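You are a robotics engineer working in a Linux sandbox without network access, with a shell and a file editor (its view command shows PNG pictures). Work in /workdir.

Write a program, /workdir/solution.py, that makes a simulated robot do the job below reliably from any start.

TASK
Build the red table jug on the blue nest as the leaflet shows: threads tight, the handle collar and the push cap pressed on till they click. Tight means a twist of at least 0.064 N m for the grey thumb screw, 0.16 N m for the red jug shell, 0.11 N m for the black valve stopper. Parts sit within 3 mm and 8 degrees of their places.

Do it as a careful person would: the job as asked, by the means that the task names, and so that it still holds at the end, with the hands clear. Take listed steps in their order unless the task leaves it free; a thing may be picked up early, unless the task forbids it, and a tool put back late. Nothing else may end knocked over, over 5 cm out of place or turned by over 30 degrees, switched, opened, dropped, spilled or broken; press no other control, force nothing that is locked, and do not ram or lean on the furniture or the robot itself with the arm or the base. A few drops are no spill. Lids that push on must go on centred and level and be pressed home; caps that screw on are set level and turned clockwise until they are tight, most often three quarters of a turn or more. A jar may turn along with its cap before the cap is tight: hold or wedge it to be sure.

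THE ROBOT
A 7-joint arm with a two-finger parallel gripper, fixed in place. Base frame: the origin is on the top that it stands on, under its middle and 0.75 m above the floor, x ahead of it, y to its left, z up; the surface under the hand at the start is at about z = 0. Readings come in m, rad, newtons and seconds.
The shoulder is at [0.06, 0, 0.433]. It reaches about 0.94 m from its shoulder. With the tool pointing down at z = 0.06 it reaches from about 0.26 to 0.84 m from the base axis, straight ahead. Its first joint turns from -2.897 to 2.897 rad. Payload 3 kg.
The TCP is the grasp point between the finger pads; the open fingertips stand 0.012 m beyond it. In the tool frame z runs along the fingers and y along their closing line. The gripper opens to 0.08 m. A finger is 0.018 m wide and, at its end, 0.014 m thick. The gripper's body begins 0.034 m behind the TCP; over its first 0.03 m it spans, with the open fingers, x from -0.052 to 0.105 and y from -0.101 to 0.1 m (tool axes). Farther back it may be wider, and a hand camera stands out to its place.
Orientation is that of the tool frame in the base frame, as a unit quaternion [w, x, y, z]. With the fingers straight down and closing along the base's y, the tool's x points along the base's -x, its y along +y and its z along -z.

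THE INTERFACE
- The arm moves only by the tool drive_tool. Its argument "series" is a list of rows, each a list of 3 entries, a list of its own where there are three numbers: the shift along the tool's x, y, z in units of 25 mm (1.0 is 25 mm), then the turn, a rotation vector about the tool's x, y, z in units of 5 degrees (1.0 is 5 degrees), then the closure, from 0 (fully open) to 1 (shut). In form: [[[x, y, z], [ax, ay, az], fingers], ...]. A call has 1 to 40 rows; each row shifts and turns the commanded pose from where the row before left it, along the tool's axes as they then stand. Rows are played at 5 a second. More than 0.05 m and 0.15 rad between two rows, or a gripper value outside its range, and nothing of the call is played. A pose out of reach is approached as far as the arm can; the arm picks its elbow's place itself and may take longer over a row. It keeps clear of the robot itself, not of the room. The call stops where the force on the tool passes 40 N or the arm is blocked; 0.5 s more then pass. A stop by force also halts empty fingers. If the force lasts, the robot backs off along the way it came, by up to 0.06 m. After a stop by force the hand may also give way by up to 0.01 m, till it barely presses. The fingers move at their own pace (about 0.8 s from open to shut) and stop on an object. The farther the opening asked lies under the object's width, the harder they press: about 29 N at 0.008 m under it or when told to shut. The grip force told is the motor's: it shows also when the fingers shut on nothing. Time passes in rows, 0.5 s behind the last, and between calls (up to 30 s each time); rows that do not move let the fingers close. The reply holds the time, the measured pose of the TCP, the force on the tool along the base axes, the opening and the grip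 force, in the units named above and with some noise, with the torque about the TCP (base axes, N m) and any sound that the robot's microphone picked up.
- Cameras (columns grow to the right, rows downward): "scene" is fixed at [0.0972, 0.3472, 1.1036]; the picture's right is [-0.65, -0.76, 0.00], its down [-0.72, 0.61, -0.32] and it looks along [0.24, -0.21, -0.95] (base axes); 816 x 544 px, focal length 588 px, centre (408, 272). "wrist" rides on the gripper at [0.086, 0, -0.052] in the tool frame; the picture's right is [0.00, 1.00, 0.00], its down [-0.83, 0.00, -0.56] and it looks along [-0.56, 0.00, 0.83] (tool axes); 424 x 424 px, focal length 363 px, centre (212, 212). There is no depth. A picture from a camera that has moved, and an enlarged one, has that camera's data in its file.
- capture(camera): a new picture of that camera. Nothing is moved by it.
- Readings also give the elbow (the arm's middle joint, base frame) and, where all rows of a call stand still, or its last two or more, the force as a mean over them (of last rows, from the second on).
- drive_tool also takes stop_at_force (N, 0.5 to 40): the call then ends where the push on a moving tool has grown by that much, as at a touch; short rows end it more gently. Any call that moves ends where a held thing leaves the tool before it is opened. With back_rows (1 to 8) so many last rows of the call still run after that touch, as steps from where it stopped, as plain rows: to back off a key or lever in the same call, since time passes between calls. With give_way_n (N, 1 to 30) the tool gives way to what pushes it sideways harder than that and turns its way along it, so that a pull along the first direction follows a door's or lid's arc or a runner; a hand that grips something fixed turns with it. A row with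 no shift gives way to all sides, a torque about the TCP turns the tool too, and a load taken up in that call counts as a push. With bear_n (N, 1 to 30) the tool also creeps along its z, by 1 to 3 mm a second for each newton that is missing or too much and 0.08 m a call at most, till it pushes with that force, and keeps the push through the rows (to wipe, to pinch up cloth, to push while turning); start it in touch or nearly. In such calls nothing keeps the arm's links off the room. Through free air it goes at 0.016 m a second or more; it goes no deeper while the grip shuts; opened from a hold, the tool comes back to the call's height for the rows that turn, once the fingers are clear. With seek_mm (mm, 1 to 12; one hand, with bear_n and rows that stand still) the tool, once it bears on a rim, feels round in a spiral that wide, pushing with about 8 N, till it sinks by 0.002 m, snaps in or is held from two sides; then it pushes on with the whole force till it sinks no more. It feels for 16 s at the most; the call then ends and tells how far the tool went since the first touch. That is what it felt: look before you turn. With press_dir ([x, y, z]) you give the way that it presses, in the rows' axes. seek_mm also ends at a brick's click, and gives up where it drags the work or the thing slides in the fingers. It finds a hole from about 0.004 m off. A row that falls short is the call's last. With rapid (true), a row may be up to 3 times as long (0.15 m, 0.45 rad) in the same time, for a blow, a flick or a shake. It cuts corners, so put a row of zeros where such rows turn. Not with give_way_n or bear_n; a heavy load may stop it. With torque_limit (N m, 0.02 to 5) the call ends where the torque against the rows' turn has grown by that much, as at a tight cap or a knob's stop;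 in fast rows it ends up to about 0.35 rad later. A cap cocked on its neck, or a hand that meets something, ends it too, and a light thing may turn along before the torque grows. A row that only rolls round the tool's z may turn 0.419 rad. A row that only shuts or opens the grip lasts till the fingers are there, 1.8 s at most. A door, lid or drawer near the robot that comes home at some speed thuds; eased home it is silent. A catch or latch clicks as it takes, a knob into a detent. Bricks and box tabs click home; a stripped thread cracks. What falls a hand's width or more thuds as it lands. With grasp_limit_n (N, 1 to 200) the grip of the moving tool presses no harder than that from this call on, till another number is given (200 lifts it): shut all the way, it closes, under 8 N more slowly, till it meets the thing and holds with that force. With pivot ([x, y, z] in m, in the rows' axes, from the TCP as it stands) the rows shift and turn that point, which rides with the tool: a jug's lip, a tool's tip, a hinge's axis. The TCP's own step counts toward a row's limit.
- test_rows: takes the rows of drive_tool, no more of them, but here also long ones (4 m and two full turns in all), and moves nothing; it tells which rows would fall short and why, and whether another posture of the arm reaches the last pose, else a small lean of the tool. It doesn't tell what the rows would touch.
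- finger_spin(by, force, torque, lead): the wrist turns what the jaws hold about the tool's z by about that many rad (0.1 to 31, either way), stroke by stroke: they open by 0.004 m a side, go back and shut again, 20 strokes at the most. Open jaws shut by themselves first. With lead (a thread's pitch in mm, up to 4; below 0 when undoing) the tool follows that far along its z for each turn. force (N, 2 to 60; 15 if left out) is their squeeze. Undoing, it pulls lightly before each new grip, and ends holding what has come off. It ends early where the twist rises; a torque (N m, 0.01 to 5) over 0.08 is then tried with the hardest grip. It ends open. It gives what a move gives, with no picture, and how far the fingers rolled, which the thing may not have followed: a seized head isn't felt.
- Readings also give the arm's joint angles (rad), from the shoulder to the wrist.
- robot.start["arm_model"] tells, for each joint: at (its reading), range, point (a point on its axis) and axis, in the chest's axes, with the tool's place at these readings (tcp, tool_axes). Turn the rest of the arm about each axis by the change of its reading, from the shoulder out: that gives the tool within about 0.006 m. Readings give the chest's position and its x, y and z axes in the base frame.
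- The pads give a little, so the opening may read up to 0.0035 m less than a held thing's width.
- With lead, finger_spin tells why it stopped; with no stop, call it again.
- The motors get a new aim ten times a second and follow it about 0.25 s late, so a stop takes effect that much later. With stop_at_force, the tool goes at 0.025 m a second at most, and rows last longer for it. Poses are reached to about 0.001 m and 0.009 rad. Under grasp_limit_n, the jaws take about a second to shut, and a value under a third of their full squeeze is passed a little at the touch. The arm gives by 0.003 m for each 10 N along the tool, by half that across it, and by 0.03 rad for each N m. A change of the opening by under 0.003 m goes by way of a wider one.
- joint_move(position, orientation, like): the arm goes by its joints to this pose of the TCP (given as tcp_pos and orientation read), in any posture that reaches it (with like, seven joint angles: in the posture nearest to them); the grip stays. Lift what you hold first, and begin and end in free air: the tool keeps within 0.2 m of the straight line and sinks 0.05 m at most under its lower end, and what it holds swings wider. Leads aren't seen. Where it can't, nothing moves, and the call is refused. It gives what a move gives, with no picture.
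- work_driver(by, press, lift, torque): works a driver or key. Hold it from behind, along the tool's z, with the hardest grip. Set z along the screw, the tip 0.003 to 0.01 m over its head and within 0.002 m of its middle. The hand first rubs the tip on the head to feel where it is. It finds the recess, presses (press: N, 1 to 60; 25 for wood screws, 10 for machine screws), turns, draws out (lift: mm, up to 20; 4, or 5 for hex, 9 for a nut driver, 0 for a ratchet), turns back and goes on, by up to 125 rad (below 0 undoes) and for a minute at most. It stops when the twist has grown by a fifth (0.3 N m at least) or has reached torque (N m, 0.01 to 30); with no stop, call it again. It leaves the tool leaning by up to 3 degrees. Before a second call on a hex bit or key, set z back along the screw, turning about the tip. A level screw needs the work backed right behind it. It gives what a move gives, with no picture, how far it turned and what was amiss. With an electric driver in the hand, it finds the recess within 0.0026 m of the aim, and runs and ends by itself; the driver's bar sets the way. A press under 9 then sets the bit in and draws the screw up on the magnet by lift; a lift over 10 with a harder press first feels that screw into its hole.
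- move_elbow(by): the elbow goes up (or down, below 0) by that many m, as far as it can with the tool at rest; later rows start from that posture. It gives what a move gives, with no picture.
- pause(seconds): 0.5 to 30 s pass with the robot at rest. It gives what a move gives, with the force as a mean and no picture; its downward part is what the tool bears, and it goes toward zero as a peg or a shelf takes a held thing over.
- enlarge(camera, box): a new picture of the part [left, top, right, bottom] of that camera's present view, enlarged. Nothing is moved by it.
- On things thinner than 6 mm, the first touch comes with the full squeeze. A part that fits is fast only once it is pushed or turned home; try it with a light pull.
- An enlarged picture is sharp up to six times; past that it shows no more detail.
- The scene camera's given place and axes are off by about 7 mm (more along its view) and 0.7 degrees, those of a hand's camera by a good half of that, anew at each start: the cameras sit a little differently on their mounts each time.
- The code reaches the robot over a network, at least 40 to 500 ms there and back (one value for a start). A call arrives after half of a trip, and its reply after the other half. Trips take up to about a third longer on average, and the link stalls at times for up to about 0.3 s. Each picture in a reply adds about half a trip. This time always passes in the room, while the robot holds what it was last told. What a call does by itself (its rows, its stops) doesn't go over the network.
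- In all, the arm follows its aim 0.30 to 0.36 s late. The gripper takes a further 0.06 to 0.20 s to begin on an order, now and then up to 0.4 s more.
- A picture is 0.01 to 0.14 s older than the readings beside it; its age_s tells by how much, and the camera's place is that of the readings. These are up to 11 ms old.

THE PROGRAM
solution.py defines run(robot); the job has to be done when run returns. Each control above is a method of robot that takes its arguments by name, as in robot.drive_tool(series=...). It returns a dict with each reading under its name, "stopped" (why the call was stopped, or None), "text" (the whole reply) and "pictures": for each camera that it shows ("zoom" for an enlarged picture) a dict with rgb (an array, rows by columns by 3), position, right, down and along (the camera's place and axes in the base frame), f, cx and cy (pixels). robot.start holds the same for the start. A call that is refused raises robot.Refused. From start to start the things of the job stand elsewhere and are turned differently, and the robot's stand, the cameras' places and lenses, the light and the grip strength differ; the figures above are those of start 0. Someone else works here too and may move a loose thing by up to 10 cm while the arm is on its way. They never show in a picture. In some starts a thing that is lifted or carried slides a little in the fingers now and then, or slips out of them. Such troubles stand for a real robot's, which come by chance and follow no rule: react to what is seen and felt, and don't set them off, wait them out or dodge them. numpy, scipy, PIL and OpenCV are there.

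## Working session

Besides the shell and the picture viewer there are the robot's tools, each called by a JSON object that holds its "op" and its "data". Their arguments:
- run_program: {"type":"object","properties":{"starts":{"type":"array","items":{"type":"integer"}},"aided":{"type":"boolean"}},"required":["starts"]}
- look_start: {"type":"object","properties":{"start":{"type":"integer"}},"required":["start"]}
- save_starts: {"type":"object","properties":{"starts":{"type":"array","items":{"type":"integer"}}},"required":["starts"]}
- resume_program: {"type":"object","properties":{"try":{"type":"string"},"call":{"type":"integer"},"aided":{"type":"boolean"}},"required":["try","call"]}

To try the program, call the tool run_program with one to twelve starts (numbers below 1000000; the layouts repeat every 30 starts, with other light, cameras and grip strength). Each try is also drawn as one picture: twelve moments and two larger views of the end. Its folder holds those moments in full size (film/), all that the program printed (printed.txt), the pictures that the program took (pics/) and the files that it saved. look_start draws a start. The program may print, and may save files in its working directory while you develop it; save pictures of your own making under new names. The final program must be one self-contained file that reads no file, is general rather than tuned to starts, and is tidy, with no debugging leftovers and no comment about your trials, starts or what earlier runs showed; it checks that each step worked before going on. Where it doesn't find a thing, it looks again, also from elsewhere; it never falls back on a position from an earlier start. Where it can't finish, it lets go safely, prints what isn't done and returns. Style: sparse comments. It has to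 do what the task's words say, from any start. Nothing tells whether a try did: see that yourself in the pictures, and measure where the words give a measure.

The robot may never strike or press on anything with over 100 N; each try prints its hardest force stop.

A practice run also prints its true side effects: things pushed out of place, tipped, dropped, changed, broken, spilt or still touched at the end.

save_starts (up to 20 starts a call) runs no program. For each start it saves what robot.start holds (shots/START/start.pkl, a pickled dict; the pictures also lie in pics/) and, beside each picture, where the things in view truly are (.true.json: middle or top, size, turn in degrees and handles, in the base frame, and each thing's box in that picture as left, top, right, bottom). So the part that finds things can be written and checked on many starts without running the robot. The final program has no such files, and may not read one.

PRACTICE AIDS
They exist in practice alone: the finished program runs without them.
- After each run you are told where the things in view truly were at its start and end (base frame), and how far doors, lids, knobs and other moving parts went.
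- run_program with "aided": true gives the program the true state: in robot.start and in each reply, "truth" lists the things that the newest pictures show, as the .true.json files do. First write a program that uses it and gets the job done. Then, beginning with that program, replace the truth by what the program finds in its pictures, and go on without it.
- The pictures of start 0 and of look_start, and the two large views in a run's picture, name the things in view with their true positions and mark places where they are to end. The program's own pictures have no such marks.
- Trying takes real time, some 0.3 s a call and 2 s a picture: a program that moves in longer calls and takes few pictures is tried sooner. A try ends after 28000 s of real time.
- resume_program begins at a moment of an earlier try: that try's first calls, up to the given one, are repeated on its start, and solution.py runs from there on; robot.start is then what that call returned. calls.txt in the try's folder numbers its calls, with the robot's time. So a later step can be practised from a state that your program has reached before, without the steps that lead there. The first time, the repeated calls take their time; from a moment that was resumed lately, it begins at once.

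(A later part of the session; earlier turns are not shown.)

{"op": "run_program", "data": {"starts": [210,211,212,213,214,215,216,217,218,219,220]}}

```text
start 210: the program ran to its end; ended at 1312 s after 808 calls; force stops 0; side effects: none; picture: runs/036_start210/film.png
truly, at the start (base frame, m): black jug foot middle [0.35, 0.304, 0.013], turned -129.0 degrees; brown rubber cushion middle [0.73, 0.269, 0.01], turned 9.0 degrees; wide glass liner middle [0.629, 0.079, 0.056], turned 28.0 degrees; white neck gasket middle [0.543, -0.019, 0.006], turned -49.0 degrees; gold trim ring middle [0.274, -0.005, 0.005], turned -158.0 degrees; steel tea strainer middle [0.41, -0.316, 0.023], turned -58.0 degrees; yellow valve pin middle [0.466, 0.007, 0.015], turned 8.0 degrees; grey thumb screw middle [0.581, 0.301, 0.013], turned 46.0 degrees; red jug shell middle [0.834, 0.141, 0.072], turned 133.0 degrees; black handle collar middle [0.362, -0.246, 0.063], turned 45.0 degrees; black valve stopper middle [0.258, -0.122, 0.014], turned -137.0 degrees; red push cap middle [0.331, -0.147, 0.009], turned 20.0 degrees; jug leaflet middle [0.667, -0.138, 0.133], turned -135.0 degrees
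truly, at the end (base frame, m): black jug foot middle [0.442, 0.081, 0.025], turned -137.0 degrees; gold trim ring middle [0.442, 0.081, 0.154], turned -129.0 degrees; red jug shell middle [0.442, 0.081, 0.1], turned -27.0 degrees; black handle collar middle [0.455, 0.094, 0.139], turned -134.0 degrees; black valve stopper middle [0.442, 0.081, 0.196], turned -99.0 degrees; red push cap middle [0.442, 0.081, 0.215], turned 50.0 degrees; jug leaflet middle [0.667, -0.138, 0.133], turned -135.0 degrees
The jug is built.

start 211: the program ran to its end; ended at 1307 s after 764 calls; force stops 0; side effects: none; picture: runs/036_start211/film.png
truly, at the start (base frame, m): black jug foot middle [0.601, -0.09, 0.013], turned 9.0 degrees; brown rubber cushion middle [0.719, -0.279, 0.01], turned 83.0 degrees; wide glass liner middle [0.611, -0.263, 0.056], turned 86.0 degrees; white neck gasket middle [0.309, -0.191, 0.006], turned -162.0 degrees; gold trim ring middle [0.258, -0.064, 0.005], turned -155.0 degrees; steel tea strainer middle [0.514, -0.282, 0.023], turned 34.0 degrees; yellow valve pin middle [0.141, -0.193, 0.015], turned 16.0 degrees; grey thumb screw middle [0.72, -0.003, 0.013], turned -32.0 degrees; red jug shell middle [0.839, -0.276, 0.072], turned -21.0 degrees; black handle collar middle [0.039, -0.428, 0.025], turned 161.0 degrees; black valve stopper middle [0.409, -0.269, 0.014], turned 6.0 degrees; red push cap middle [0.262, -0.266, 0.009], turned 8.0 degrees; jug leaflet middle [0.452, -0.493, 0.133], turned -180.0 degrees
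truly, at the end (base frame, m): black jug foot middle [0.42, -0.155, 0.025], turned -3.0 degrees; gold trim ring middle [0.419, -0.155, 0.154], turned -155.0 degrees; red jug shell middle [0.42, -0.155, 0.1], turned -15.0 degrees; black handle collar middle [0.438, -0.155, 0.139], turned -179.0 degrees; black valve stopper middle [0.42, -0.155, 0.196], turned 76.0 degrees; red push cap middle [0.42, -0.155, 0.215], turned 37.0 degrees; jug leaflet middle [0.452, -0.493, 0.133], turned -180.0 degrees
The jug is built.

start 212: the program ran to its end; ended at 1395 s after 825 calls; force stops 0; side effects: none; picture: runs/036_start212/film.png
truly, at the start (base frame, m): black jug foot middle [0.458, 0.332, 0.013], turned -60.0 degrees; brown rubber cushion middle [0.505, 0.068, 0.01], turned -103.0 degrees; wide glass liner middle [0.598, 0.201, 0.056], turned 8.0 degrees; white neck gasket middle [0.342, 0.266, 0.006], turned -123.0 degrees; gold trim ring middle [0.273, 0.152, 0.005], turned -148.0 degrees; steel tea strainer middle [0.299, -0.099, 0.023], turned 17.0 degrees; yellow valve pin middle [0.547, 0.004, 0.015], turned 121.0 degrees; grey thumb screw middle [0.56, 0.436, 0.013], turned 156.0 degrees; red jug shell middle [0.817, 0.288, 0.072], turned 172.0 degrees; black handle collar middle [0.362, -0.176, 0.063], turned 45.0 degrees; black valve stopper middle [0.473, -0.26, 0.014], turned 5.0 degrees; red push cap middle [0.337, -0.005, 0.009], turned 38.0 degrees
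truly, at the end (base frame, m): black jug foot middle [0.442, 0.152, 0.025], turned -47.0 degrees; gold trim ring middle [0.442, 0.151, 0.154], turned -148.0 degrees; red jug shell middle [0.442, 0.152, 0.1], turned -118.0 degrees; black handle collar middle [0.455, 0.165, 0.139], turned -134.0 degrees; black valve stopper middle [0.442, 0.152, 0.196], turned 40.0 degrees; red push cap middle [0.442, 0.152, 0.215], turned 68.0 degrees; jug leaflet middle [0.687, -0.088, 0.133], turned -135.0 degrees
The jug is built.

start 213: the program ran to its end; ended at 1357 s after 972 calls; force stops 0; side effects: none; picture: runs/036_start213/film.png
truly, at the start (base frame, m): black jug foot middle [0.452, 0.306, 0.013], turned 126.0 degrees; brown rubber cushion middle [0.438, 0.448, 0.01], turned 64.0 degrees; wide glass liner middle [0.533, 0.12, 0.056], turned -66.0 degrees; white neck gasket middle [0.317, 0.02, 0.006], turned -146.0 degrees; gold trim ring middle [0.475, 0.024, 0.005], turned -70.0 degrees; steel tea strainer middle [0.315, 0.325, 0.023], turned 144.0 degrees; yellow valve pin middle [0.279, 0.212, 0.015], turned 157.0 degrees; grey thumb screw middle [0.696, 0.226, 0.013], turned 90.0 degrees; red jug shell middle [0.759, 0.387, 0.072], turned 102.0 degrees; black handle collar middle [0.302, -0.034, 0.031], turned -157.0 degrees; black valve stopper middle [0.22, 0.255, 0.014], turned -158.0 degrees; red push cap middle [0.4, -0.229, 0.009], turned 43.0 degrees; jug leaflet middle [0.606, -0.075, 0.133], turned -135.0 degrees
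truly, at the end (base frame, m): black jug foot middle [0.371, 0.152, 0.025], turned 132.0 degrees; gold trim ring middle [0.372, 0.152, 0.154], turned -42.0 degrees; red jug shell middle [0.371, 0.152, 0.1], turned -101.0 degrees; black handle collar middle [0.384, 0.165, 0.139], turned -134.0 degrees; black valve stopper middle [0.371, 0.152, 0.196], turned -179.0 degrees; red push cap middle [0.371, 0.152, 0.215], turned -137.0 degrees; jug leaflet middle [0.608, -0.083, 0.133], turned -131.0 degrees
The jug is built.

start 214: the program ran to its end; ended at 1587 s after 1172 calls; force stops 0; side effects: none; picture: runs/036_start214/film.png
truly, at the start (base frame, m): black jug foot middle [0.428, 0.323, 0.013], turned -155.0 degrees; brown rubber cushion middle [0.523, 0.399, 0.01], turned 42.0 degrees; wide glass liner middle [0.568, 0.117, 0.056], turned 50.0 degrees; white neck gasket middle [0.359, 0.231, 0.006], turned -130.0 degrees; gold trim ring middle [0.284, 0.033, 0.005], turned -97.0 degrees; steel tea strainer middle [0.285, -0.104, 0.023], turned -11.0 degrees; yellow valve pin middle [0.483, 0.154, 0.015], turned -32.0 degrees; grey thumb screw middle [0.65, 0.383, 0.013], turned -40.0 degrees; red jug shell middle [0.706, 0.223, 0.072], turned 139.0 degrees; black handle collar middle [0.331, -0.297, 0.025], turned 79.0 degrees; black valve stopper middle [0.506, 0.009, 0.014], turned -173.0 degrees; red push cap middle [0.299, 0.204, 0.009], turned -57.0 degrees; jug leaflet middle [0.702, -0.063, 0.133], turned -137.0 degrees
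truly, at the end (base frame, m): black jug foot middle [0.407, 0.117, 0.025], turned -137.0 degrees; gold trim ring middle [0.406, 0.117, 0.154], turned -67.0 degrees; red jug shell middle [0.407, 0.117, 0.1], turned -61.0 degrees; black handle collar middle [0.399, 0.1, 0.139], turned 63.0 degrees; black valve stopper middle [0.407, 0.117, 0.196], turned -16.0 degrees; red push cap middle [0.407, 0.117, 0.215], turned -87.0 degrees; jug leaflet middle [0.702, -0.063, 0.133], turned -137.0 degrees
The jug is built.

start 215: the program ran to its end; ended at 2552 s after 1750 calls; force stops 0; side effects: none; picture: runs/036_start215/film.png
truly, at the start (base frame, m): black jug foot middle [0.397, 0.248, 0.013], turned -24.0 degrees; brown rubber cushion middle [0.48, -0.071, 0.01], turned 133.0 degrees; wide glass liner middle [0.468, 0.051, 0.056], turned 83.0 degrees; white neck gasket middle [0.303, 0.163, 0.006], turned 104.0 degrees; gold trim ring middle [0.189, 0.113, 0.005], turned 3.0 degrees; steel tea strainer middle [0.129, -0.166, 0.023], turned 166.0 degrees; yellow valve pin middle [0.412, -0.11, 0.015], turned 93.0 degrees; grey thumb screw middle [0.448, 0.165, 0.013], turned 33.0 degrees; red jug shell middle [0.742, 0.134, 0.072], turned -117.0 degrees; black handle collar middle [0.311, -0.348, 0.028], turned -171.0 degrees; black valve stopper middle [0.222, -0.128, 0.014], turned 174.0 degrees; red push cap middle [0.356, -0.086, 0.009], turned 145.0 degrees; jug leaflet middle [0.586, -0.176, 0.133], turned -135.0 degrees
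truly, at the end (base frame, m): black jug foot middle [0.335, 0.046, 0.025], turned -45.0 degrees; gold trim ring middle [0.334, 0.046, 0.154], turned 12.0 degrees; steel tea strainer middle [0.335, 0.046, 0.158], turned -132.0 degrees; yellow valve pin middle [0.412, -0.11, 0.015], turned 93.0 degrees; red jug shell middle [0.335, 0.046, 0.1], turned -18.0 degrees; black handle collar middle [0.317, 0.045, 0.14], turned 2.0 degrees; black valve stopper middle [0.222, -0.128, 0.014], turned 174.0 degrees; red push cap middle [0.356, -0.086, 0.009], turned 145.0 degrees; jug leaflet middle [0.586, -0.176, 0.133], turned -135.0 degrees
Stopped, as the handle collar couldn't be fitted. Not fitted: handle collar, valve stopper, valve pin, push cap.

start 216: the program ran to its end; ended at 1416 s after 960 calls; force stops 0; side effects: none; picture: runs/036_start216/film.png
truly, at the start (base frame, m): black jug foot middle [0.033, 0.527, 0.013], turned -65.0 degrees; brown rubber cushion middle [0.122, 0.762, 0.01], turned 62.0 degrees; wide glass liner middle [0.278, 0.407, 0.056], turned 116.0 degrees; white neck gasket middle [0.027, 0.38, 0.006], turned -63.0 degrees; gold trim ring middle [0.212, 0.155, 0.005], turned -87.0 degrees; steel tea strainer middle [0.18, 0.438, 0.023], turned 123.0 degrees; yellow valve pin middle [0.253, 0.225, 0.015], turned -23.0 degrees; grey thumb screw middle [0.179, 0.574, 0.013], turned -59.0 degrees; red jug shell middle [0.285, 0.547, 0.072], turned 176.0 degrees; black handle collar middle [0.359, -0.041, 0.025], turned -123.0 degrees; black valve stopper middle [0.301, 0.298, 0.014], turned -11.0 degrees; red push cap middle [0.368, -0.043, 0.009], turned -154.0 degrees; jug leaflet middle [0.491, 0.329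, 0.133], turned -88.0 degrees
truly, at the end (base frame, m): black jug foot middle [0.155, 0.32, 0.025], turned 179.0 degrees; gold trim ring middle [0.154, 0.32, 0.154], turned -24.0 degrees; steel tea strainer middle [0.154, 0.321, 0.158], turned 93.0 degrees; yellow valve pin middle [0.253, 0.225, 0.015], turned -23.0 degrees; red jug shell middle [0.155, 0.32, 0.1], turned -148.0 degrees; black handle collar middle [0.069, 0.223, 0.054], turned -72.0 degrees; black valve stopper middle [0.301, 0.298, 0.014], turned -11.0 degrees; jug leaflet middle [0.491, 0.329, 0.133], turned -88.0 degrees
Stopped, as the handle collar wasn't found. Not fitted: handle collar, valve stopper, valve pin, push cap.

start 217: the program ran to its end; ended at 1626 s after 926 calls; force stops 0; side effects: none; picture: runs/036_start217/film.png
truly, at the start (base frame, m): black jug foot middle [0.343, 0.48, 0.013], turned 169.0 degrees; brown rubber cushion middle [0.434, 0.627, 0.01], turned 161.0 degrees; white neck gasket middle [0.44, 0.404, 0.006], turned 96.0 degrees; gold trim ring middle [0.288, 0.09, 0.005], turned -70.0 degrees; steel tea strainer middle [0.363, 0.382, 0.023], turned -173.0 degrees; yellow valve pin middle [0.295, 0.014, 0.015], turned -163.0 degrees; grey thumb screw middle [0.122, 0.442, 0.013], turned -109.0 degrees; red jug shell middle [0.35, 0.736, 0.072], turned 90.0 degrees; black handle collar middle [0.32, 0.261, 0.037], turned 22.0 degrees; black valve stopper middle [0.473, -0.044, 0.014], turned 27.0 degrees; red push cap middle [0.183, 0.016, 0.009], turned -70.0 degrees
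truly, at the end (base frame, m): black jug foot middle [0.255, 0.32, 0.025], turned 177.0 degrees; gold trim ring middle [0.255, 0.32, 0.154], turned -40.0 degrees; red jug shell middle [0.255, 0.32, 0.1], turned -54.0 degrees; black handle collar middle [0.255, 0.338, 0.139], turned -89.0 degrees; black valve stopper middle [0.255, 0.32, 0.196], turned 128.0 degrees; red push cap middle [0.255, 0.32, 0.215], turned -5.0 degrees; jug leaflet middle [0.589, 0.34, 0.133], turned -90.0 degrees
The jug is built.

start 218: the program ran to its end; ended at 1713 s after 948 calls; force stops 0; side effects: none; picture: runs/036_start218/film.png
truly, at the start (base frame, m): black jug foot middle [-0.01, 0.554, 0.013], turned -155.0 degrees; brown rubber cushion middle [0.1, 0.52, 0.01], turned -98.0 degrees; wide glass liner middle [0.395, 0.753, 0.056], turned -176.0 degrees; white neck gasket middle [0.215, 0.241, 0.006], turned -67.0 degrees; gold trim ring middle [0.039, 0.331, 0.005], turned -92.0 degrees; steel tea strainer middle [0.318, 0.384, 0.023], turned -39.0 degrees; yellow valve pin middle [0.333, 0.481, 0.015], turned 105.0 degrees; grey thumb screw middle [0.244, 0.473, 0.013], turned 167.0 degrees; red jug shell middle [0.273, 0.652, 0.072], turned -103.0 degrees; black handle collar middle [0.392, -0.005, 0.03], turned -41.0 degrees; black valve stopper middle [0.18, 0.162, 0.014], turned -157.0 degrees; red push cap middle [0.177, 0.475, 0.009], turned 170.0 degrees; jug leaflet middle [0.482, 0.392, 0.133], turned -89.0 degrees
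truly, at the end (base frame, m): black jug foot middle [0.155, 0.37, 0.025], turned 178.0 degrees; gold trim ring middle [0.155, 0.37, 0.154], turned -121.0 degrees; red jug shell middle [0.155, 0.37, 0.1], turned 146.0 degrees; black handle collar middle [0.155, 0.388, 0.139], turned -91.0 degrees; black valve stopper middle [0.155, 0.37, 0.196], turned -91.0 degrees; red push cap middle [0.155, 0.37, 0.215], turned 170.0 degrees; jug leaflet middle [0.482, 0.392, 0.133], turned -89.0 degrees
The jug is built.

start 219: the program ran to its end; ended at 1388 s after 985 calls; force stops 0; side effects: none; picture: runs/036_start219/film.png
truly, at the start (base frame, m): black jug foot middle [0.495, 0.359, 0.013], turned -136.0 degrees; brown rubber cushion middle [0.653, 0.564, 0.01], turned -173.0 degrees; wide glass liner middle [0.638, 0.138, 0.056], turned -129.0 degrees; white neck gasket middle [0.586, 0.035, 0.006], turned -1.0 degrees; gold trim ring middle [0.406, 0.007, 0.005], turned 136.0 degrees; steel tea strainer middle [0.489, 0.058, 0.023], turned -160.0 degrees; yellow valve pin middle [0.351, -0.038, 0.015], turned -95.0 degrees; grey thumb screw middle [0.641, 0.345, 0.013], turned 48.0 degrees; red jug shell middle [0.811, 0.245, 0.072], turned -122.0 degrees; black handle collar middle [0.353, 0.181, 0.054], turned -115.0 degrees; black valve stopper middle [0.292, -0.183, 0.014], turned 78.0 degrees; red push cap middle [0.559, 0.282, 0.009], turned 94.0 degrees; jug leaflet middle [0.682, -0.08, 0.133], turned -134.0 degrees
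truly, at the end (base frame, m): black jug foot middle [0.477, 0.187, 0.025], turned 132.0 degrees; gold trim ring middle [0.477, 0.187, 0.154], turned 166.0 degrees; red jug shell middle [0.477, 0.187, 0.1], turned 103.0 degrees; black handle collar middle [0.49, 0.201, 0.139], turned -133.0 degrees; black valve stopper middle [0.477, 0.187, 0.196], turned -153.0 degrees; red push cap middle [0.477, 0.187, 0.215], turned 124.0 degrees; jug leaflet middle [0.682, -0.08, 0.133], turned -134.0 degrees
The jug is built.

start 220: the program ran to its end; ended at 1187 s after 817 calls; force stops 0; side effects: none; picture: runs/036_start220/film.png
truly, at the start (base frame, m): black jug foot middle [0.582, 0.284, 0.013], turned 150.0 degrees; brown rubber cushion middle [0.715, 0.303, 0.01], turned -144.0 degrees; wide glass liner middle [0.565, 0.029, 0.056], turned -50.0 degrees; white neck gasket middle [0.331, 0.124, 0.006], turned -46.0 degrees; steel tea strainer middle [0.527, 0.179, 0.023], turned -95.0 degrees; yellow valve pin middle [0.231, 0.133, 0.015], turned -6.0 degrees; grey thumb screw middle [0.446, 0.198, 0.013], turned 138.0 degrees; red jug shell middle [0.663, 0.138, 0.072], turned 42.0 degrees; black handle collar middle [0.349, -0.37, 0.026], turned -69.0 degrees; black valve stopper middle [0.509, -0.11, 0.014], turned 135.0 degrees; jug leaflet middle [0.681, -0.146, 0.133], turned -138.0 degrees
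truly, at the end (base frame, m): black jug foot middle [0.407, 0.046, 0.025], turned 133.0 degrees; gold trim ring middle [0.406, 0.046, 0.154], turned 168.0 degrees; red jug shell middle [0.407, 0.046, 0.1], turned -133.0 degrees; black handle collar middle [0.419, 0.059, 0.139], turned -133.0 degrees; black valve stopper middle [0.407, 0.046, 0.196], turned 177.0 degrees; red push cap middle [0.407, 0.046, 0.215], turned 101.0 degrees; jug leaflet middle [0.681, -0.146, 0.133], turned -138.0 degrees
The jug is built.
```

```bash
cd /workdir && cp solution.py dev/tidy_036.py && ls runs/036_start214 && wc -l src/*.py
```

```text
calls.txt
film
film.png
pics
printed.txt
solution.py
   257 src/a_core.py
   208 src/b_shapes.py
   199 src/c_vision.py
    91 src/d_parts.py
   233 src/e_plan.py
   131 src/f_eyes.py
   136 src/g_find.py
   287 src/h_survey.py
   198 src/i_grasp.py
   237 src/j_hands.py
   422 src/k_build.py
  2399 total
```

View /workdir/runs/036_start214/film.png

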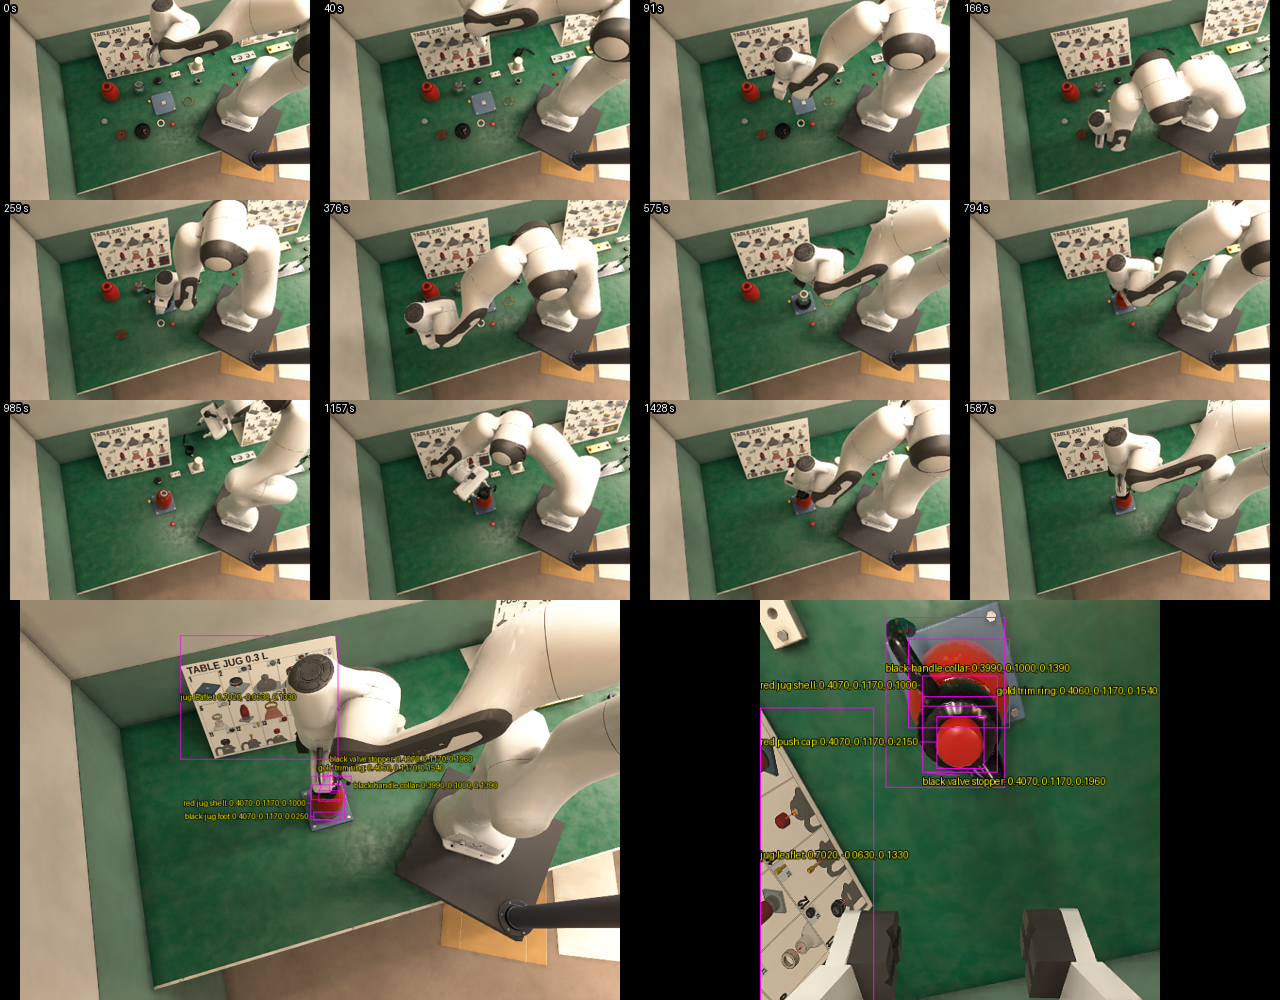

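```bash
cd /workdir && cat src/k_build.py
```

```text
# ---------------------------------------------------------------- building

def nudges(step, turns=()):
    """Small steps round a place, the nearest first."""
    yield Pose()
    for ring in (1, 2):
        yield from (Pose(R=yawed(ring * angle)) for angle in turns)
        yield from (Pose(ring * step * spoke(k * TAU / (6 * ring))) for k in np.arange(6 * ring) * 5 % (6 * ring))


class Builder:
    def __init__(self, robot):
        self.arm, self.room = Arm(robot), Room()
        self.mover = Mover(self.arm, self.room)
        self.eyes = Eyes(self.mover)
        self.survey, self.hands = Survey(self.eyes), Hands(self.eyes)
        self.planner = self.hands.planner
        self.built, self.last_seen, self.shifted = [], {}, set()
        self.moving = None

    def build(self):
        for tries_left in (2, 1, 0):
            try:
                self.survey.look_round()
                break
            except (Trouble, self.arm.robot.Refused) as trouble:
                log('TROUBLE', type(trouble).__name__, trouble)  #D
                if not tries_left:
                    raise trouble
                self.arm.rest()
        log('DUMP', 'room')  #D
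        for part in STEPS:
            log('=====', part.name)  #D
            log('DUMP', 'step')  #D
            self.install(part)
            self.built.append(part)
        self.mover.rise(0.36)

    def install(self, part):
        self.planner.reset()
        self.arm.sounds.clear()
        self.shifted.clear()
        for _ in range(16):
            try:
                if self.advance(part):
                    return
            except Lost:
                raise
            except (Trouble, self.arm.robot.Refused) as trouble:
                log('TROUBLE', type(trouble).__name__, trouble)  #D
                self.recover(trouble)
        raise Trouble(f"the {part.name} couldn't be fitted")

    def advance(self, part):
        """Takes the next step toward having the part in the jug; tells whether it is in."""
        room = self.room
        for other in self.loose():
            if other not in room.things and (other in self.last_seen or other is COLLAR or other is part):
                self.moving = None
                self.find_again(other, self.last_seen.pop(other, None), other is part)
        if self.placed(part) or (part in CLICKS and self.arm.latched):
            return self.fasten(part)
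        blocker = self.obstructing(part) or (self.hemmed_in() if part is LINER else None)
        if blocker is not None:
            self.shifted.add(blocker)
            self.move(blocker, self.parkings(blocker))
        elif not self.move(part, self.stations(part)):
            self.make_room(part)
        return False

    def find_again(self, part, near, due):
        """Looks for a part that was moved or dropped. The one that is due may have fallen onto the jug."""
        if due and near is not None and np.linalg.norm((near - self.survey.nest.p)[:2]) < 0.06:
            self.room.put(part, self.seat(part).raised(PROUD.get(part, 0)))
                return self.inspect(part)
        self.survey.relocate(part, near)

    def recover(self, trouble):
        hands, part = self.hands, self.moving
        self.planner.shunned.append(hands.last_try)
        self.arm.rest()
        if hands.holding:
            try:
                return self.put_aside()
            except Trouble as again:
                log('TROUBLE again', again)  #D
                self.arm.rest()
        if hands.holding:
            hands.lower(0.0, 3 * MM)
        if hands.part is not None:
            self.last_seen[part] = hands.carried.p
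        elif isinstance(trouble, Gone) and part in self.room.things:
            self.last_seen[part] = self.room.things.pop(part)[1] @ part.shape.core
        hands.let_go()
        self.arm.rest(1.5)

    # -- where parts belong

    def loose(self):
        return [part for part in STEPS if part not in self.built]

    def top(self, part):
        return self.room.pose(part) @ (UP * part.top)

    def seat(self, part):
        nest = self.survey.nest
        centre = nest.p if STEPS[part] is None else self.top(STEPS[part])
        # Tightening the stopper takes up the foot's play and turns the collar clockwise by about this much.
        return Pose([*centre[:2], part.seat], nest.R @ yawed(0.02 * (part is COLLAR)))

    def errors(self, part):
        """How far the part lies beside its seat, above it, and askew."""
        pose, seat = self.room.pose(part), self.seat(part)
        middle = UP * min(part.top, 0.05)
        return (np.linalg.norm((pose @ middle - seat @ middle)[:2]), (pose @ middle - seat @ middle)[2],
                pose.gap(seat)[1] if part is COLLAR else pose.tilt)

    def placed(self, part):
        beside, above, askew = self.errors(part)
        return beside < 3 * MM and -5 * MM < above < PROUD.get(part, 0) + 2.2 * MM and askew < 0.09

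    def inspect(self, part):
        """Measures a part on the jug from two sides, and from two more if it isn't plain to see."""
        pose, side = self.room.pose(part), heading(-self.arm.pose.R[:, 0]) - heading(self.survey.nest.p)
        top, side = pose @ (UP * part.top), np.clip(wrap(side - 0.8) + 0.8, -1.6, 3.2)
        size, views = 0.2 if part is COLLAR else max(0.08, 3 * part.width / 2, 0.12 * (part is FOOT)), []
        onward, jug = 1 if side < 0.8 else -1, [part for part in STEPS if self.room.in_jug(part)]
        for swings, distance, doubtful in (((0, 1.8), 0.15, False), ((2.6, 0.9), 0.21, True)):
            for yaw in heading(top) + side + onward * np.array(swings):
                if self.eyes.aim(top, max(distance, 0.19 * (part is COLLAR)), yaw, 0.1, skip=jug):
                    views.append(self.eyes.shoot(top, size + 0.07 * doubtful))
            find = best(self.sightings(part, pose, views, doubtful) if views else [])
            if find.pose is not None: log('inspect', part.name, find.pose.p / MM, 'top', find.pose @ (UP * part.top) / MM, np.degrees(find.pose.tilt), np.degrees(heading(find.pose.R[:, 0])), [find.score])  #D
            if find.score > (0.55 if doubtful else 0.66):
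                return self.room.put(part, find.pose)
        raise Gone(f"the {part.name} isn't on the jug")

    def sightings(self, part, pose, views, askew):
        """Fits of a part on the jug, scored by its edges and, unless it outgrows the pictures, by its colour."""
        search, seat = Search(views, part, pose @ part.shape.core, 0.03), self.seat(part)
        headings = turned(seat, 90) if part is COLLAR else [pose]
        guesses = [(pose, 3 * MM, 0.04, 0), (pose, 7 * MM, 0.3, 0.06)]
        if part is COLLAR:
            upright = best(search.match(guess, 0, np.arange(8) * 2 * MM) for guess in headings).pose
            guesses += [(upright, 3 * MM, 0.04, 0), (upright, 7 * MM, 0.3, 0.06)]
        if askew and part.top < 0.1:
            leaning = [Pose(guess.p, turn(tilt * spoke(side)) @ guess.R) for guess in headings[::5]
                       for tilt in ((0.4,) if part is COLLAR else (0.4, 0.9, 1.5)) for side in np.arange(6) * TAU / 6]
            finds = [search.match(guess, 0.012, np.arange(5) * 5 * MM) for guess in leaning]
            guesses += [(search.climb(find, 0.15, 0.07).pose, 3 * MM, 0.07, 0.05) for find in leading(finds, 3, 0.4)]
        for guess, shift, tilt, cost in guesses:
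            play = [shift, shift, shift, tilt, tilt, 0.08 * (part in (FOOT, COLLAR))]
            found, score = refit(views, part.shape, guess, play, Pose(guess @ (UP * part.top)), self.room.near(pose @ (UP * part.top), part))
            yield Find(score - cost + (min(search.match(found, 2 * MM).score, 0.2) if part.top < 0.1 else 0.2), found)

    # -- moving parts

    def move(self, part, stations):
        """Takes the part to the first of the stations that a hold can be found for; tells whether there was one."""
        self.moving = part
        if part is FOOT and self.room.pose(part).tilt < 0.2:
            self.square_foot()
        for put, targets, steepest in stations:
            hold = self.planner.plan(part, self.room.pose(part), targets, steepest) if targets else None
            if hold is not None:
                log('move', part.name, put.__name__, 'slant', slant_of(self.room.pose(part).R @ hold.tool.R), slant_of(targets[0].R @ hold.tool.R), 'spot', hold.spot / MM, hold.gap / MM, hold.sweep / MM)  #D
                self.hands.pick(part, hold)
                put(part, targets)
                return True
        return False

    def square_foot(self):
        pose = self.room.pose(FOOT)
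        views = self.eyes.orbit(pose.p + 0.01 * UP, 0.21, (-0.8, 0.7, 2.2), 0.12, (FOOT, "clutter"))
        pose, score = refit(views, Shape(FOOT.shape.solids[0]), pose, self.survey.STANDING, screens=self.room.near(pose.p, FOOT)) if views else (pose, 0)
        log('foot', pose.p / MM, score)  #D
        if score < 0.3:
            raise Gone("the foot has moved")
        self.room.put(FOOT, squared(views, pose, np.radians(np.arange(1, 100, 1.5))))

    def stations(self, part):
        """Where to take the part next: the way to set it down, the poses that will do, and the hand's greatest slant there."""
        seat, tilt = self.seat(part), self.room.pose(part).tilt
        seats = turned(seat, 4 if part is FOOT else 12)
        if part is COLLAR:
            yield self.insert, [seat], 0.5
            yield from self.parkings(part)
        elif tilt < 0.5:
            yield self.insert, seats, 0.95
        else:
            # A part that has toppled is stood up first, but for the pin, which would topple again.
            self.planner.fineness, parkings = 2, self.parkings(part)
            yield from [next(parkings), (self.insert, seats, 1.7)][::-1 if part is PIN else 1]
            yield from parkings

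    def parkings(self, part):
        """Stations on the free mat: upright if the part can stand, else on its side. The collar can hang on the jug."""
        if part is COLLAR and STRAINER in self.built:
            yield self.rest_on_neck, turned(self.seat(part).raised(PROUD[part]), 24), 1.75
        spots, shape = self.free_spots(part), part.shape
        rests = [axes for axes in shape.rests if abs(axes[2, 2]) < 0.5]
        if shape.round:
            yield self.park, [pose for spot in spots for pose in turned(Pose(spot), 8)], 1.7
            # On its side, it is best taken up again with its top toward the camera's side of the hand.
            axes = rests[0] if rests else turn([0, np.pi / 2, 0])
            poses = [shape.resting(yawed(heading(-spot) + swing) @ axes, spot) for spot in spots for swing in (-0.4, 0.4, 1.2, 2)]
            poses = [pose for pose in poses if any(self.planner.picks(part, pose, Pose(), 1.7, lambda hold: True))] or poses
            for roll in np.arange(6) * TAU / 6:
                yield self.park, [pose @ Pose(R=yawed(roll)) for pose in poses], 1.3
        else:
            for axes in sorted(rests, key=lambda axes: -axes[2] @ self.room.pose(part).R[2] if part in self.room.things else 0):
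                yield self.park, [shape.resting(pose.R @ axes, spot) for spot in spots for pose in turned(Pose(), 8)], 1.15

    def free_spots(self, part):
        survey, span = self.survey, part.shape.span
        here = (self.room.pose(part) if part in self.room.things else self.hands.carried).p
        spots = survey.places()[30:-30:6, 30:-30:6].reshape(-1, 3)
        room = self.room.distance(spots + 0.01 * UP, (part,), 0.2) - span
        costs = (np.linalg.norm(spots - here, axis=1) + 3 * np.abs(np.linalg.norm(spots, axis=1) - 0.52)
                 + 12 * np.maximum(0.07 - room, 0) + 8 * np.maximum(0.2 + span - np.linalg.norm(spots - survey.nest.p, axis=1), 0))
        chosen = []
        for i in np.argsort(costs):
            if room[i] > 0.015 and len(chosen) < 3 and all(np.linalg.norm(spots[i] - other) > 0.08 for other in chosen):
                chosen.append(spots[i])
        return chosen

    def obstructing(self, part):
        """A loose part that lies over this one, or where it is to go."""
        places = [self.seat(part).raised(height) for height in (0, 0.01, 0.02, 0.04)]
        if part is not COLLAR:
            places += [self.room.pose(part).raised(height) for height in (0.006, 0.012, 0.024, 0.04)]
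        points = spread(places, part.shape.skin)
        for other in self.loose():
            if other is not part and other in self.room.things and other not in self.shifted:
                if other.shape.distance(self.room.pose(other).inverse() @ points).min() < (6 if other is COLLAR else 0.5) * MM:
                    return other
        return None

    def hemmed_in(self):
        """A part that the hand will hardly get at, once the jug has grown beside it."""
        room, present = self.room, self.room.things
        room.things = dict(present)
        try:
            for part in self.loose():
                if part in present and part not in self.shifted and np.linalg.norm(room.pose(part).p - self.survey.nest.p) < 0.3:
                    picks = self.planner.picks(part, room.pose(part), room.pose(part), 1.15, lambda hold: True)
                    if next(picks, [np.inf])[0] > (2.6 if part is COLLAR else 1.9):
                        return part
                room.things[part] = part.shape, self.seat(part)
            return None
        finally:
            room.things = present

    def make_room(self, part, possible=None):
        """Moves aside whatever keeps the hand from the part or from the jug."""
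        things = self.room.things
        ends = (self.room.pose(part).p, self.survey.nest.p)
        gaps = {other: min(np.linalg.norm((things[other][1] @ other.shape.middle - end)[:2]) for end in ends) - other.shape.span
                for other in self.loose() if other is not part and other in things}
        near = sorted((other for other in gaps if gaps[other] < 0.13), key=gaps.get)
        if possible is None:
            def possible():
                return any(self.planner.plan(part, self.room.pose(part), targets, steepest) for _, targets, steepest in self.stations(part))
        for other in [*near, "tall", "clutter"]:
            if other in things:
                entry = things.pop(other)
                helps = possible()
                log('make room', getattr(other, 'name', other), helps)  #D
                if helps and other not in gaps:
                    return
                things[other] = entry
                if helps and self.move(other, self.parkings(other)):
                    return
        if self.planner.fineness == 1:
            self.planner.fineness, self.planner.choosy = 2, False
            return
        for other in [part] * (not self.room.in_jug(part)) + near:
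            if other not in self.shifted:
                self.shifted.add(other)
                if self.move(other, self.parkings(other)):
                    return
        if self.room.in_jug(part) or "doubted" in self.shifted:
            raise Lost(f"the {part.name} can't be got at")
        self.shifted.add("doubted")
        self.moving = part
        raise Gone(f"the {part.name} may lie otherwise")

    def put_aside(self):
        hands, part = self.hands, self.hands.part
        if self.room.distance(hands.carried @ part.shape.skin).min() < 10 * MM:
            self.mover.slide(self.arm.pose.raised(min(part.entry, 0.03)), step=0.012)
        for put, targets, _ in self.parkings(part):
            if targets and slant_of(targets[0].R @ hands.hold.tool.R) < 1.75 and self.planner.landing(part, hands.hold, targets, 26 * MM)[1]:
                return put(part, targets)
        raise NoWay(f"no room to set the {part.name} down")

    def park(self, part, targets):
        hands = self.hands
        target = hands.bring(targets, 10 * MM)
        hands.lower(target.p[2] - 6 * MM, force=3)
        hands.release()
        self.planner.choosy &= part is not COLLAR
        pose = self.room.pose(part)
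        if pose.tilt > 0.2:
            self.arm.rest(1.5)
            views = self.survey.close_views(part, pose)
            search = Search(views, part, pose @ part.shape.core, 0.015)
            find = confirm(views, part, search.climb(search.match(pose, 0.012), 0.1), self.survey.ASKEW, self.room)
            if not self.survey.accept(part, find):
                raise Gone(f"the {part.name} has rolled away")

    def rest_on_neck(self, part, targets):
        """Leaves the collar loose on the jug's neck, from where it can be taken from above."""
        target = self.hands.bring(targets, part.entry + 4 * MM)
        self.grope(part, target.raised(-PROUD[part]), part.entry + 6 * MM, 4.5 * MM, self.ease)
        self.hands.release()
        self.inspect(part)

    def insert(self, part, targets):
        hands = self.hands
        target = hands.bring(targets, part.entry + 4 * MM)
        if part is SHELL:
            # Its neck has to pass the gasket before its rim meets the foot.
            self.grope(part, Pose([*self.top(GASKET)[:2], part.seat + 13 * MM], target.R), 11 * MM, 1.5 * MM, self.sink)
        slack = 2.5 * MM + PROUD.get(part, 0) * (part not in CLICKS) + DROPS.get(part, 0)
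        self.grope(part, target, min(part.entry + 4 * MM, 40 * MM), slack, self.sink)
        hands.release()
        self.inspect(part)

    def grope(self, part, target, start, slack, descend):
        """Lowers the part to within the slack of the target. Where it lands too high, it is led by the torque or feels round."""
        hands, touches, pattern = self.hands, [], nudges(0.9 * MM, (0.07, -0.07) * (part is FOOT))
        below = GASKET if target.p[2] > part.seat + 10 * MM else STEPS[part]
        rim = self.top(below)[2] if below else NEST.high[2]
        if hands.carried.p[2] > target.p[2] + start + 2 * MM:
            hands.lower(target.p[2] + start, 4 * MM)
        height = hands.carried.p[2] - target.p[2]
        for count in range(26):
            if height < slack or (part in CLICKS and self.arm.latched):
                return
            lead = hands.lead(rim) if count % 8 in (1, 2, 3, 4) else None
            if self.arm.force[2] > 1.5 or touches:
                height += 3 * MM
                self.mover.slide(self.arm.pose.raised(3 * MM), step=0.004)
            if count % 4 == 1:
                hands.review(pushed=True)
            if count == 25:
                nudge, height = min(touches, key=lambda touch: touch[0])[1], max(touch[0] for touch in touches) + 2 * MM
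            elif lead is not None:
                nudge = Pose(np.clip((hands.carried.p - target.p) * [1, 1, 0] + MM * lead, -4 * MM, 4 * MM) @ target.R)
            else:
                nudge = next(pattern, Pose())
            hands.hover(target @ nudge, height)
            height = descend(part, target.p[2], slack)
            touches.append((height, nudge))
            log('touch', target.R @ nudge.p / MM, height / MM, (hands.carried.p - target.p) / MM, self.arm.force)  #D
        if height > slack + 4.5 * MM:
            raise Trouble(f"the {part.name} doesn't go in")

    def ease(self, part, level, slack):
        """One light try at lowering the part to just within the slack; returns how far above the level it stays."""
        hands = self.hands
        for _ in range(4):
            hands.lower(level + slack - 1.5 * MM, 0.6 * MM, 2)
            if hands.carried.p[2] < level + slack:
                break
            hands.bear(3, [self.arm.row()] * 4)
            if self.arm.force[2] > 1.5:
                break
        return hands.carried.p[2] - level

    def sink(self, part, level, slack):
        """One try at lowering the part all the way; returns how far above the level it stays."""
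        hands = self.hands
        if part is COLLAR and self.ease(part, level, 4.5 * MM) > 4.5 * MM:
            return hands.carried.p[2] - level
        for _ in range(3):
            hands.lower(level - 3 * MM)
            hands.bear(6 if part in CLICKS else 4)
            if hands.carried.p[2] < level + slack or self.arm.force[2] > 2.5:
                break
        for force in (10, 16):
            if part in CLICKS and not self.arm.latched and hands.carried.p[2] < level + PROUD[part] + 2 * MM:
                hands.bear(force)
        hands.feel()
        return hands.carried.p[2] - level

    def fasten(self, part):
        """Screws a placed part down or presses it home, and tells whether it then sits on its seat."""
        self.moving = part
        if part in THREADS:
            stroke = self.planner.stroke(part)
            if stroke is None:
                self.make_room(part, lambda: self.planner.stroke(part))
                return False
            log('arc', stroke.angle, np.pi - stroke.tool.tilt)  #D
            self.hands.screw(part, stroke)
            self.room.put(part, self.room.pose(part).raised(part.seat - self.room.pose(part).p[2]))
            self.inspect(part)
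            if "pop" in self.arm.sounds and not self.arm.latched:
                self.hands.press(part)
        elif part in CLICKS and not self.arm.latched:
            self.hands.press(part)
            self.inspect(part)
            if not self.arm.latched:
                raise Trouble(f"the {part.name} doesn't click")
        beside, above, askew = self.errors(part)
        return part in CLICKS or (beside < 3 * MM and above < 2.2 * MM and askew < 0.1)


def run(robot):
    builder = Builder(robot)
    try:
        builder.build()
        print("The jug is built.")
    except (Trouble, robot.Refused, ValueError, IndexError, KeyError, cv2.error) as trouble:
        if not isinstance(trouble, (Trouble, robot.Refused)): raise  #D
        print(f"Stopped, as {trouble}. Not fitted: {', '.join(part.name for part in builder.loose())}.")
        with contextlib.suppress(Trouble, robot.Refused):
            builder.hands.let_go()
            builder.mover.rise(0.3)
```

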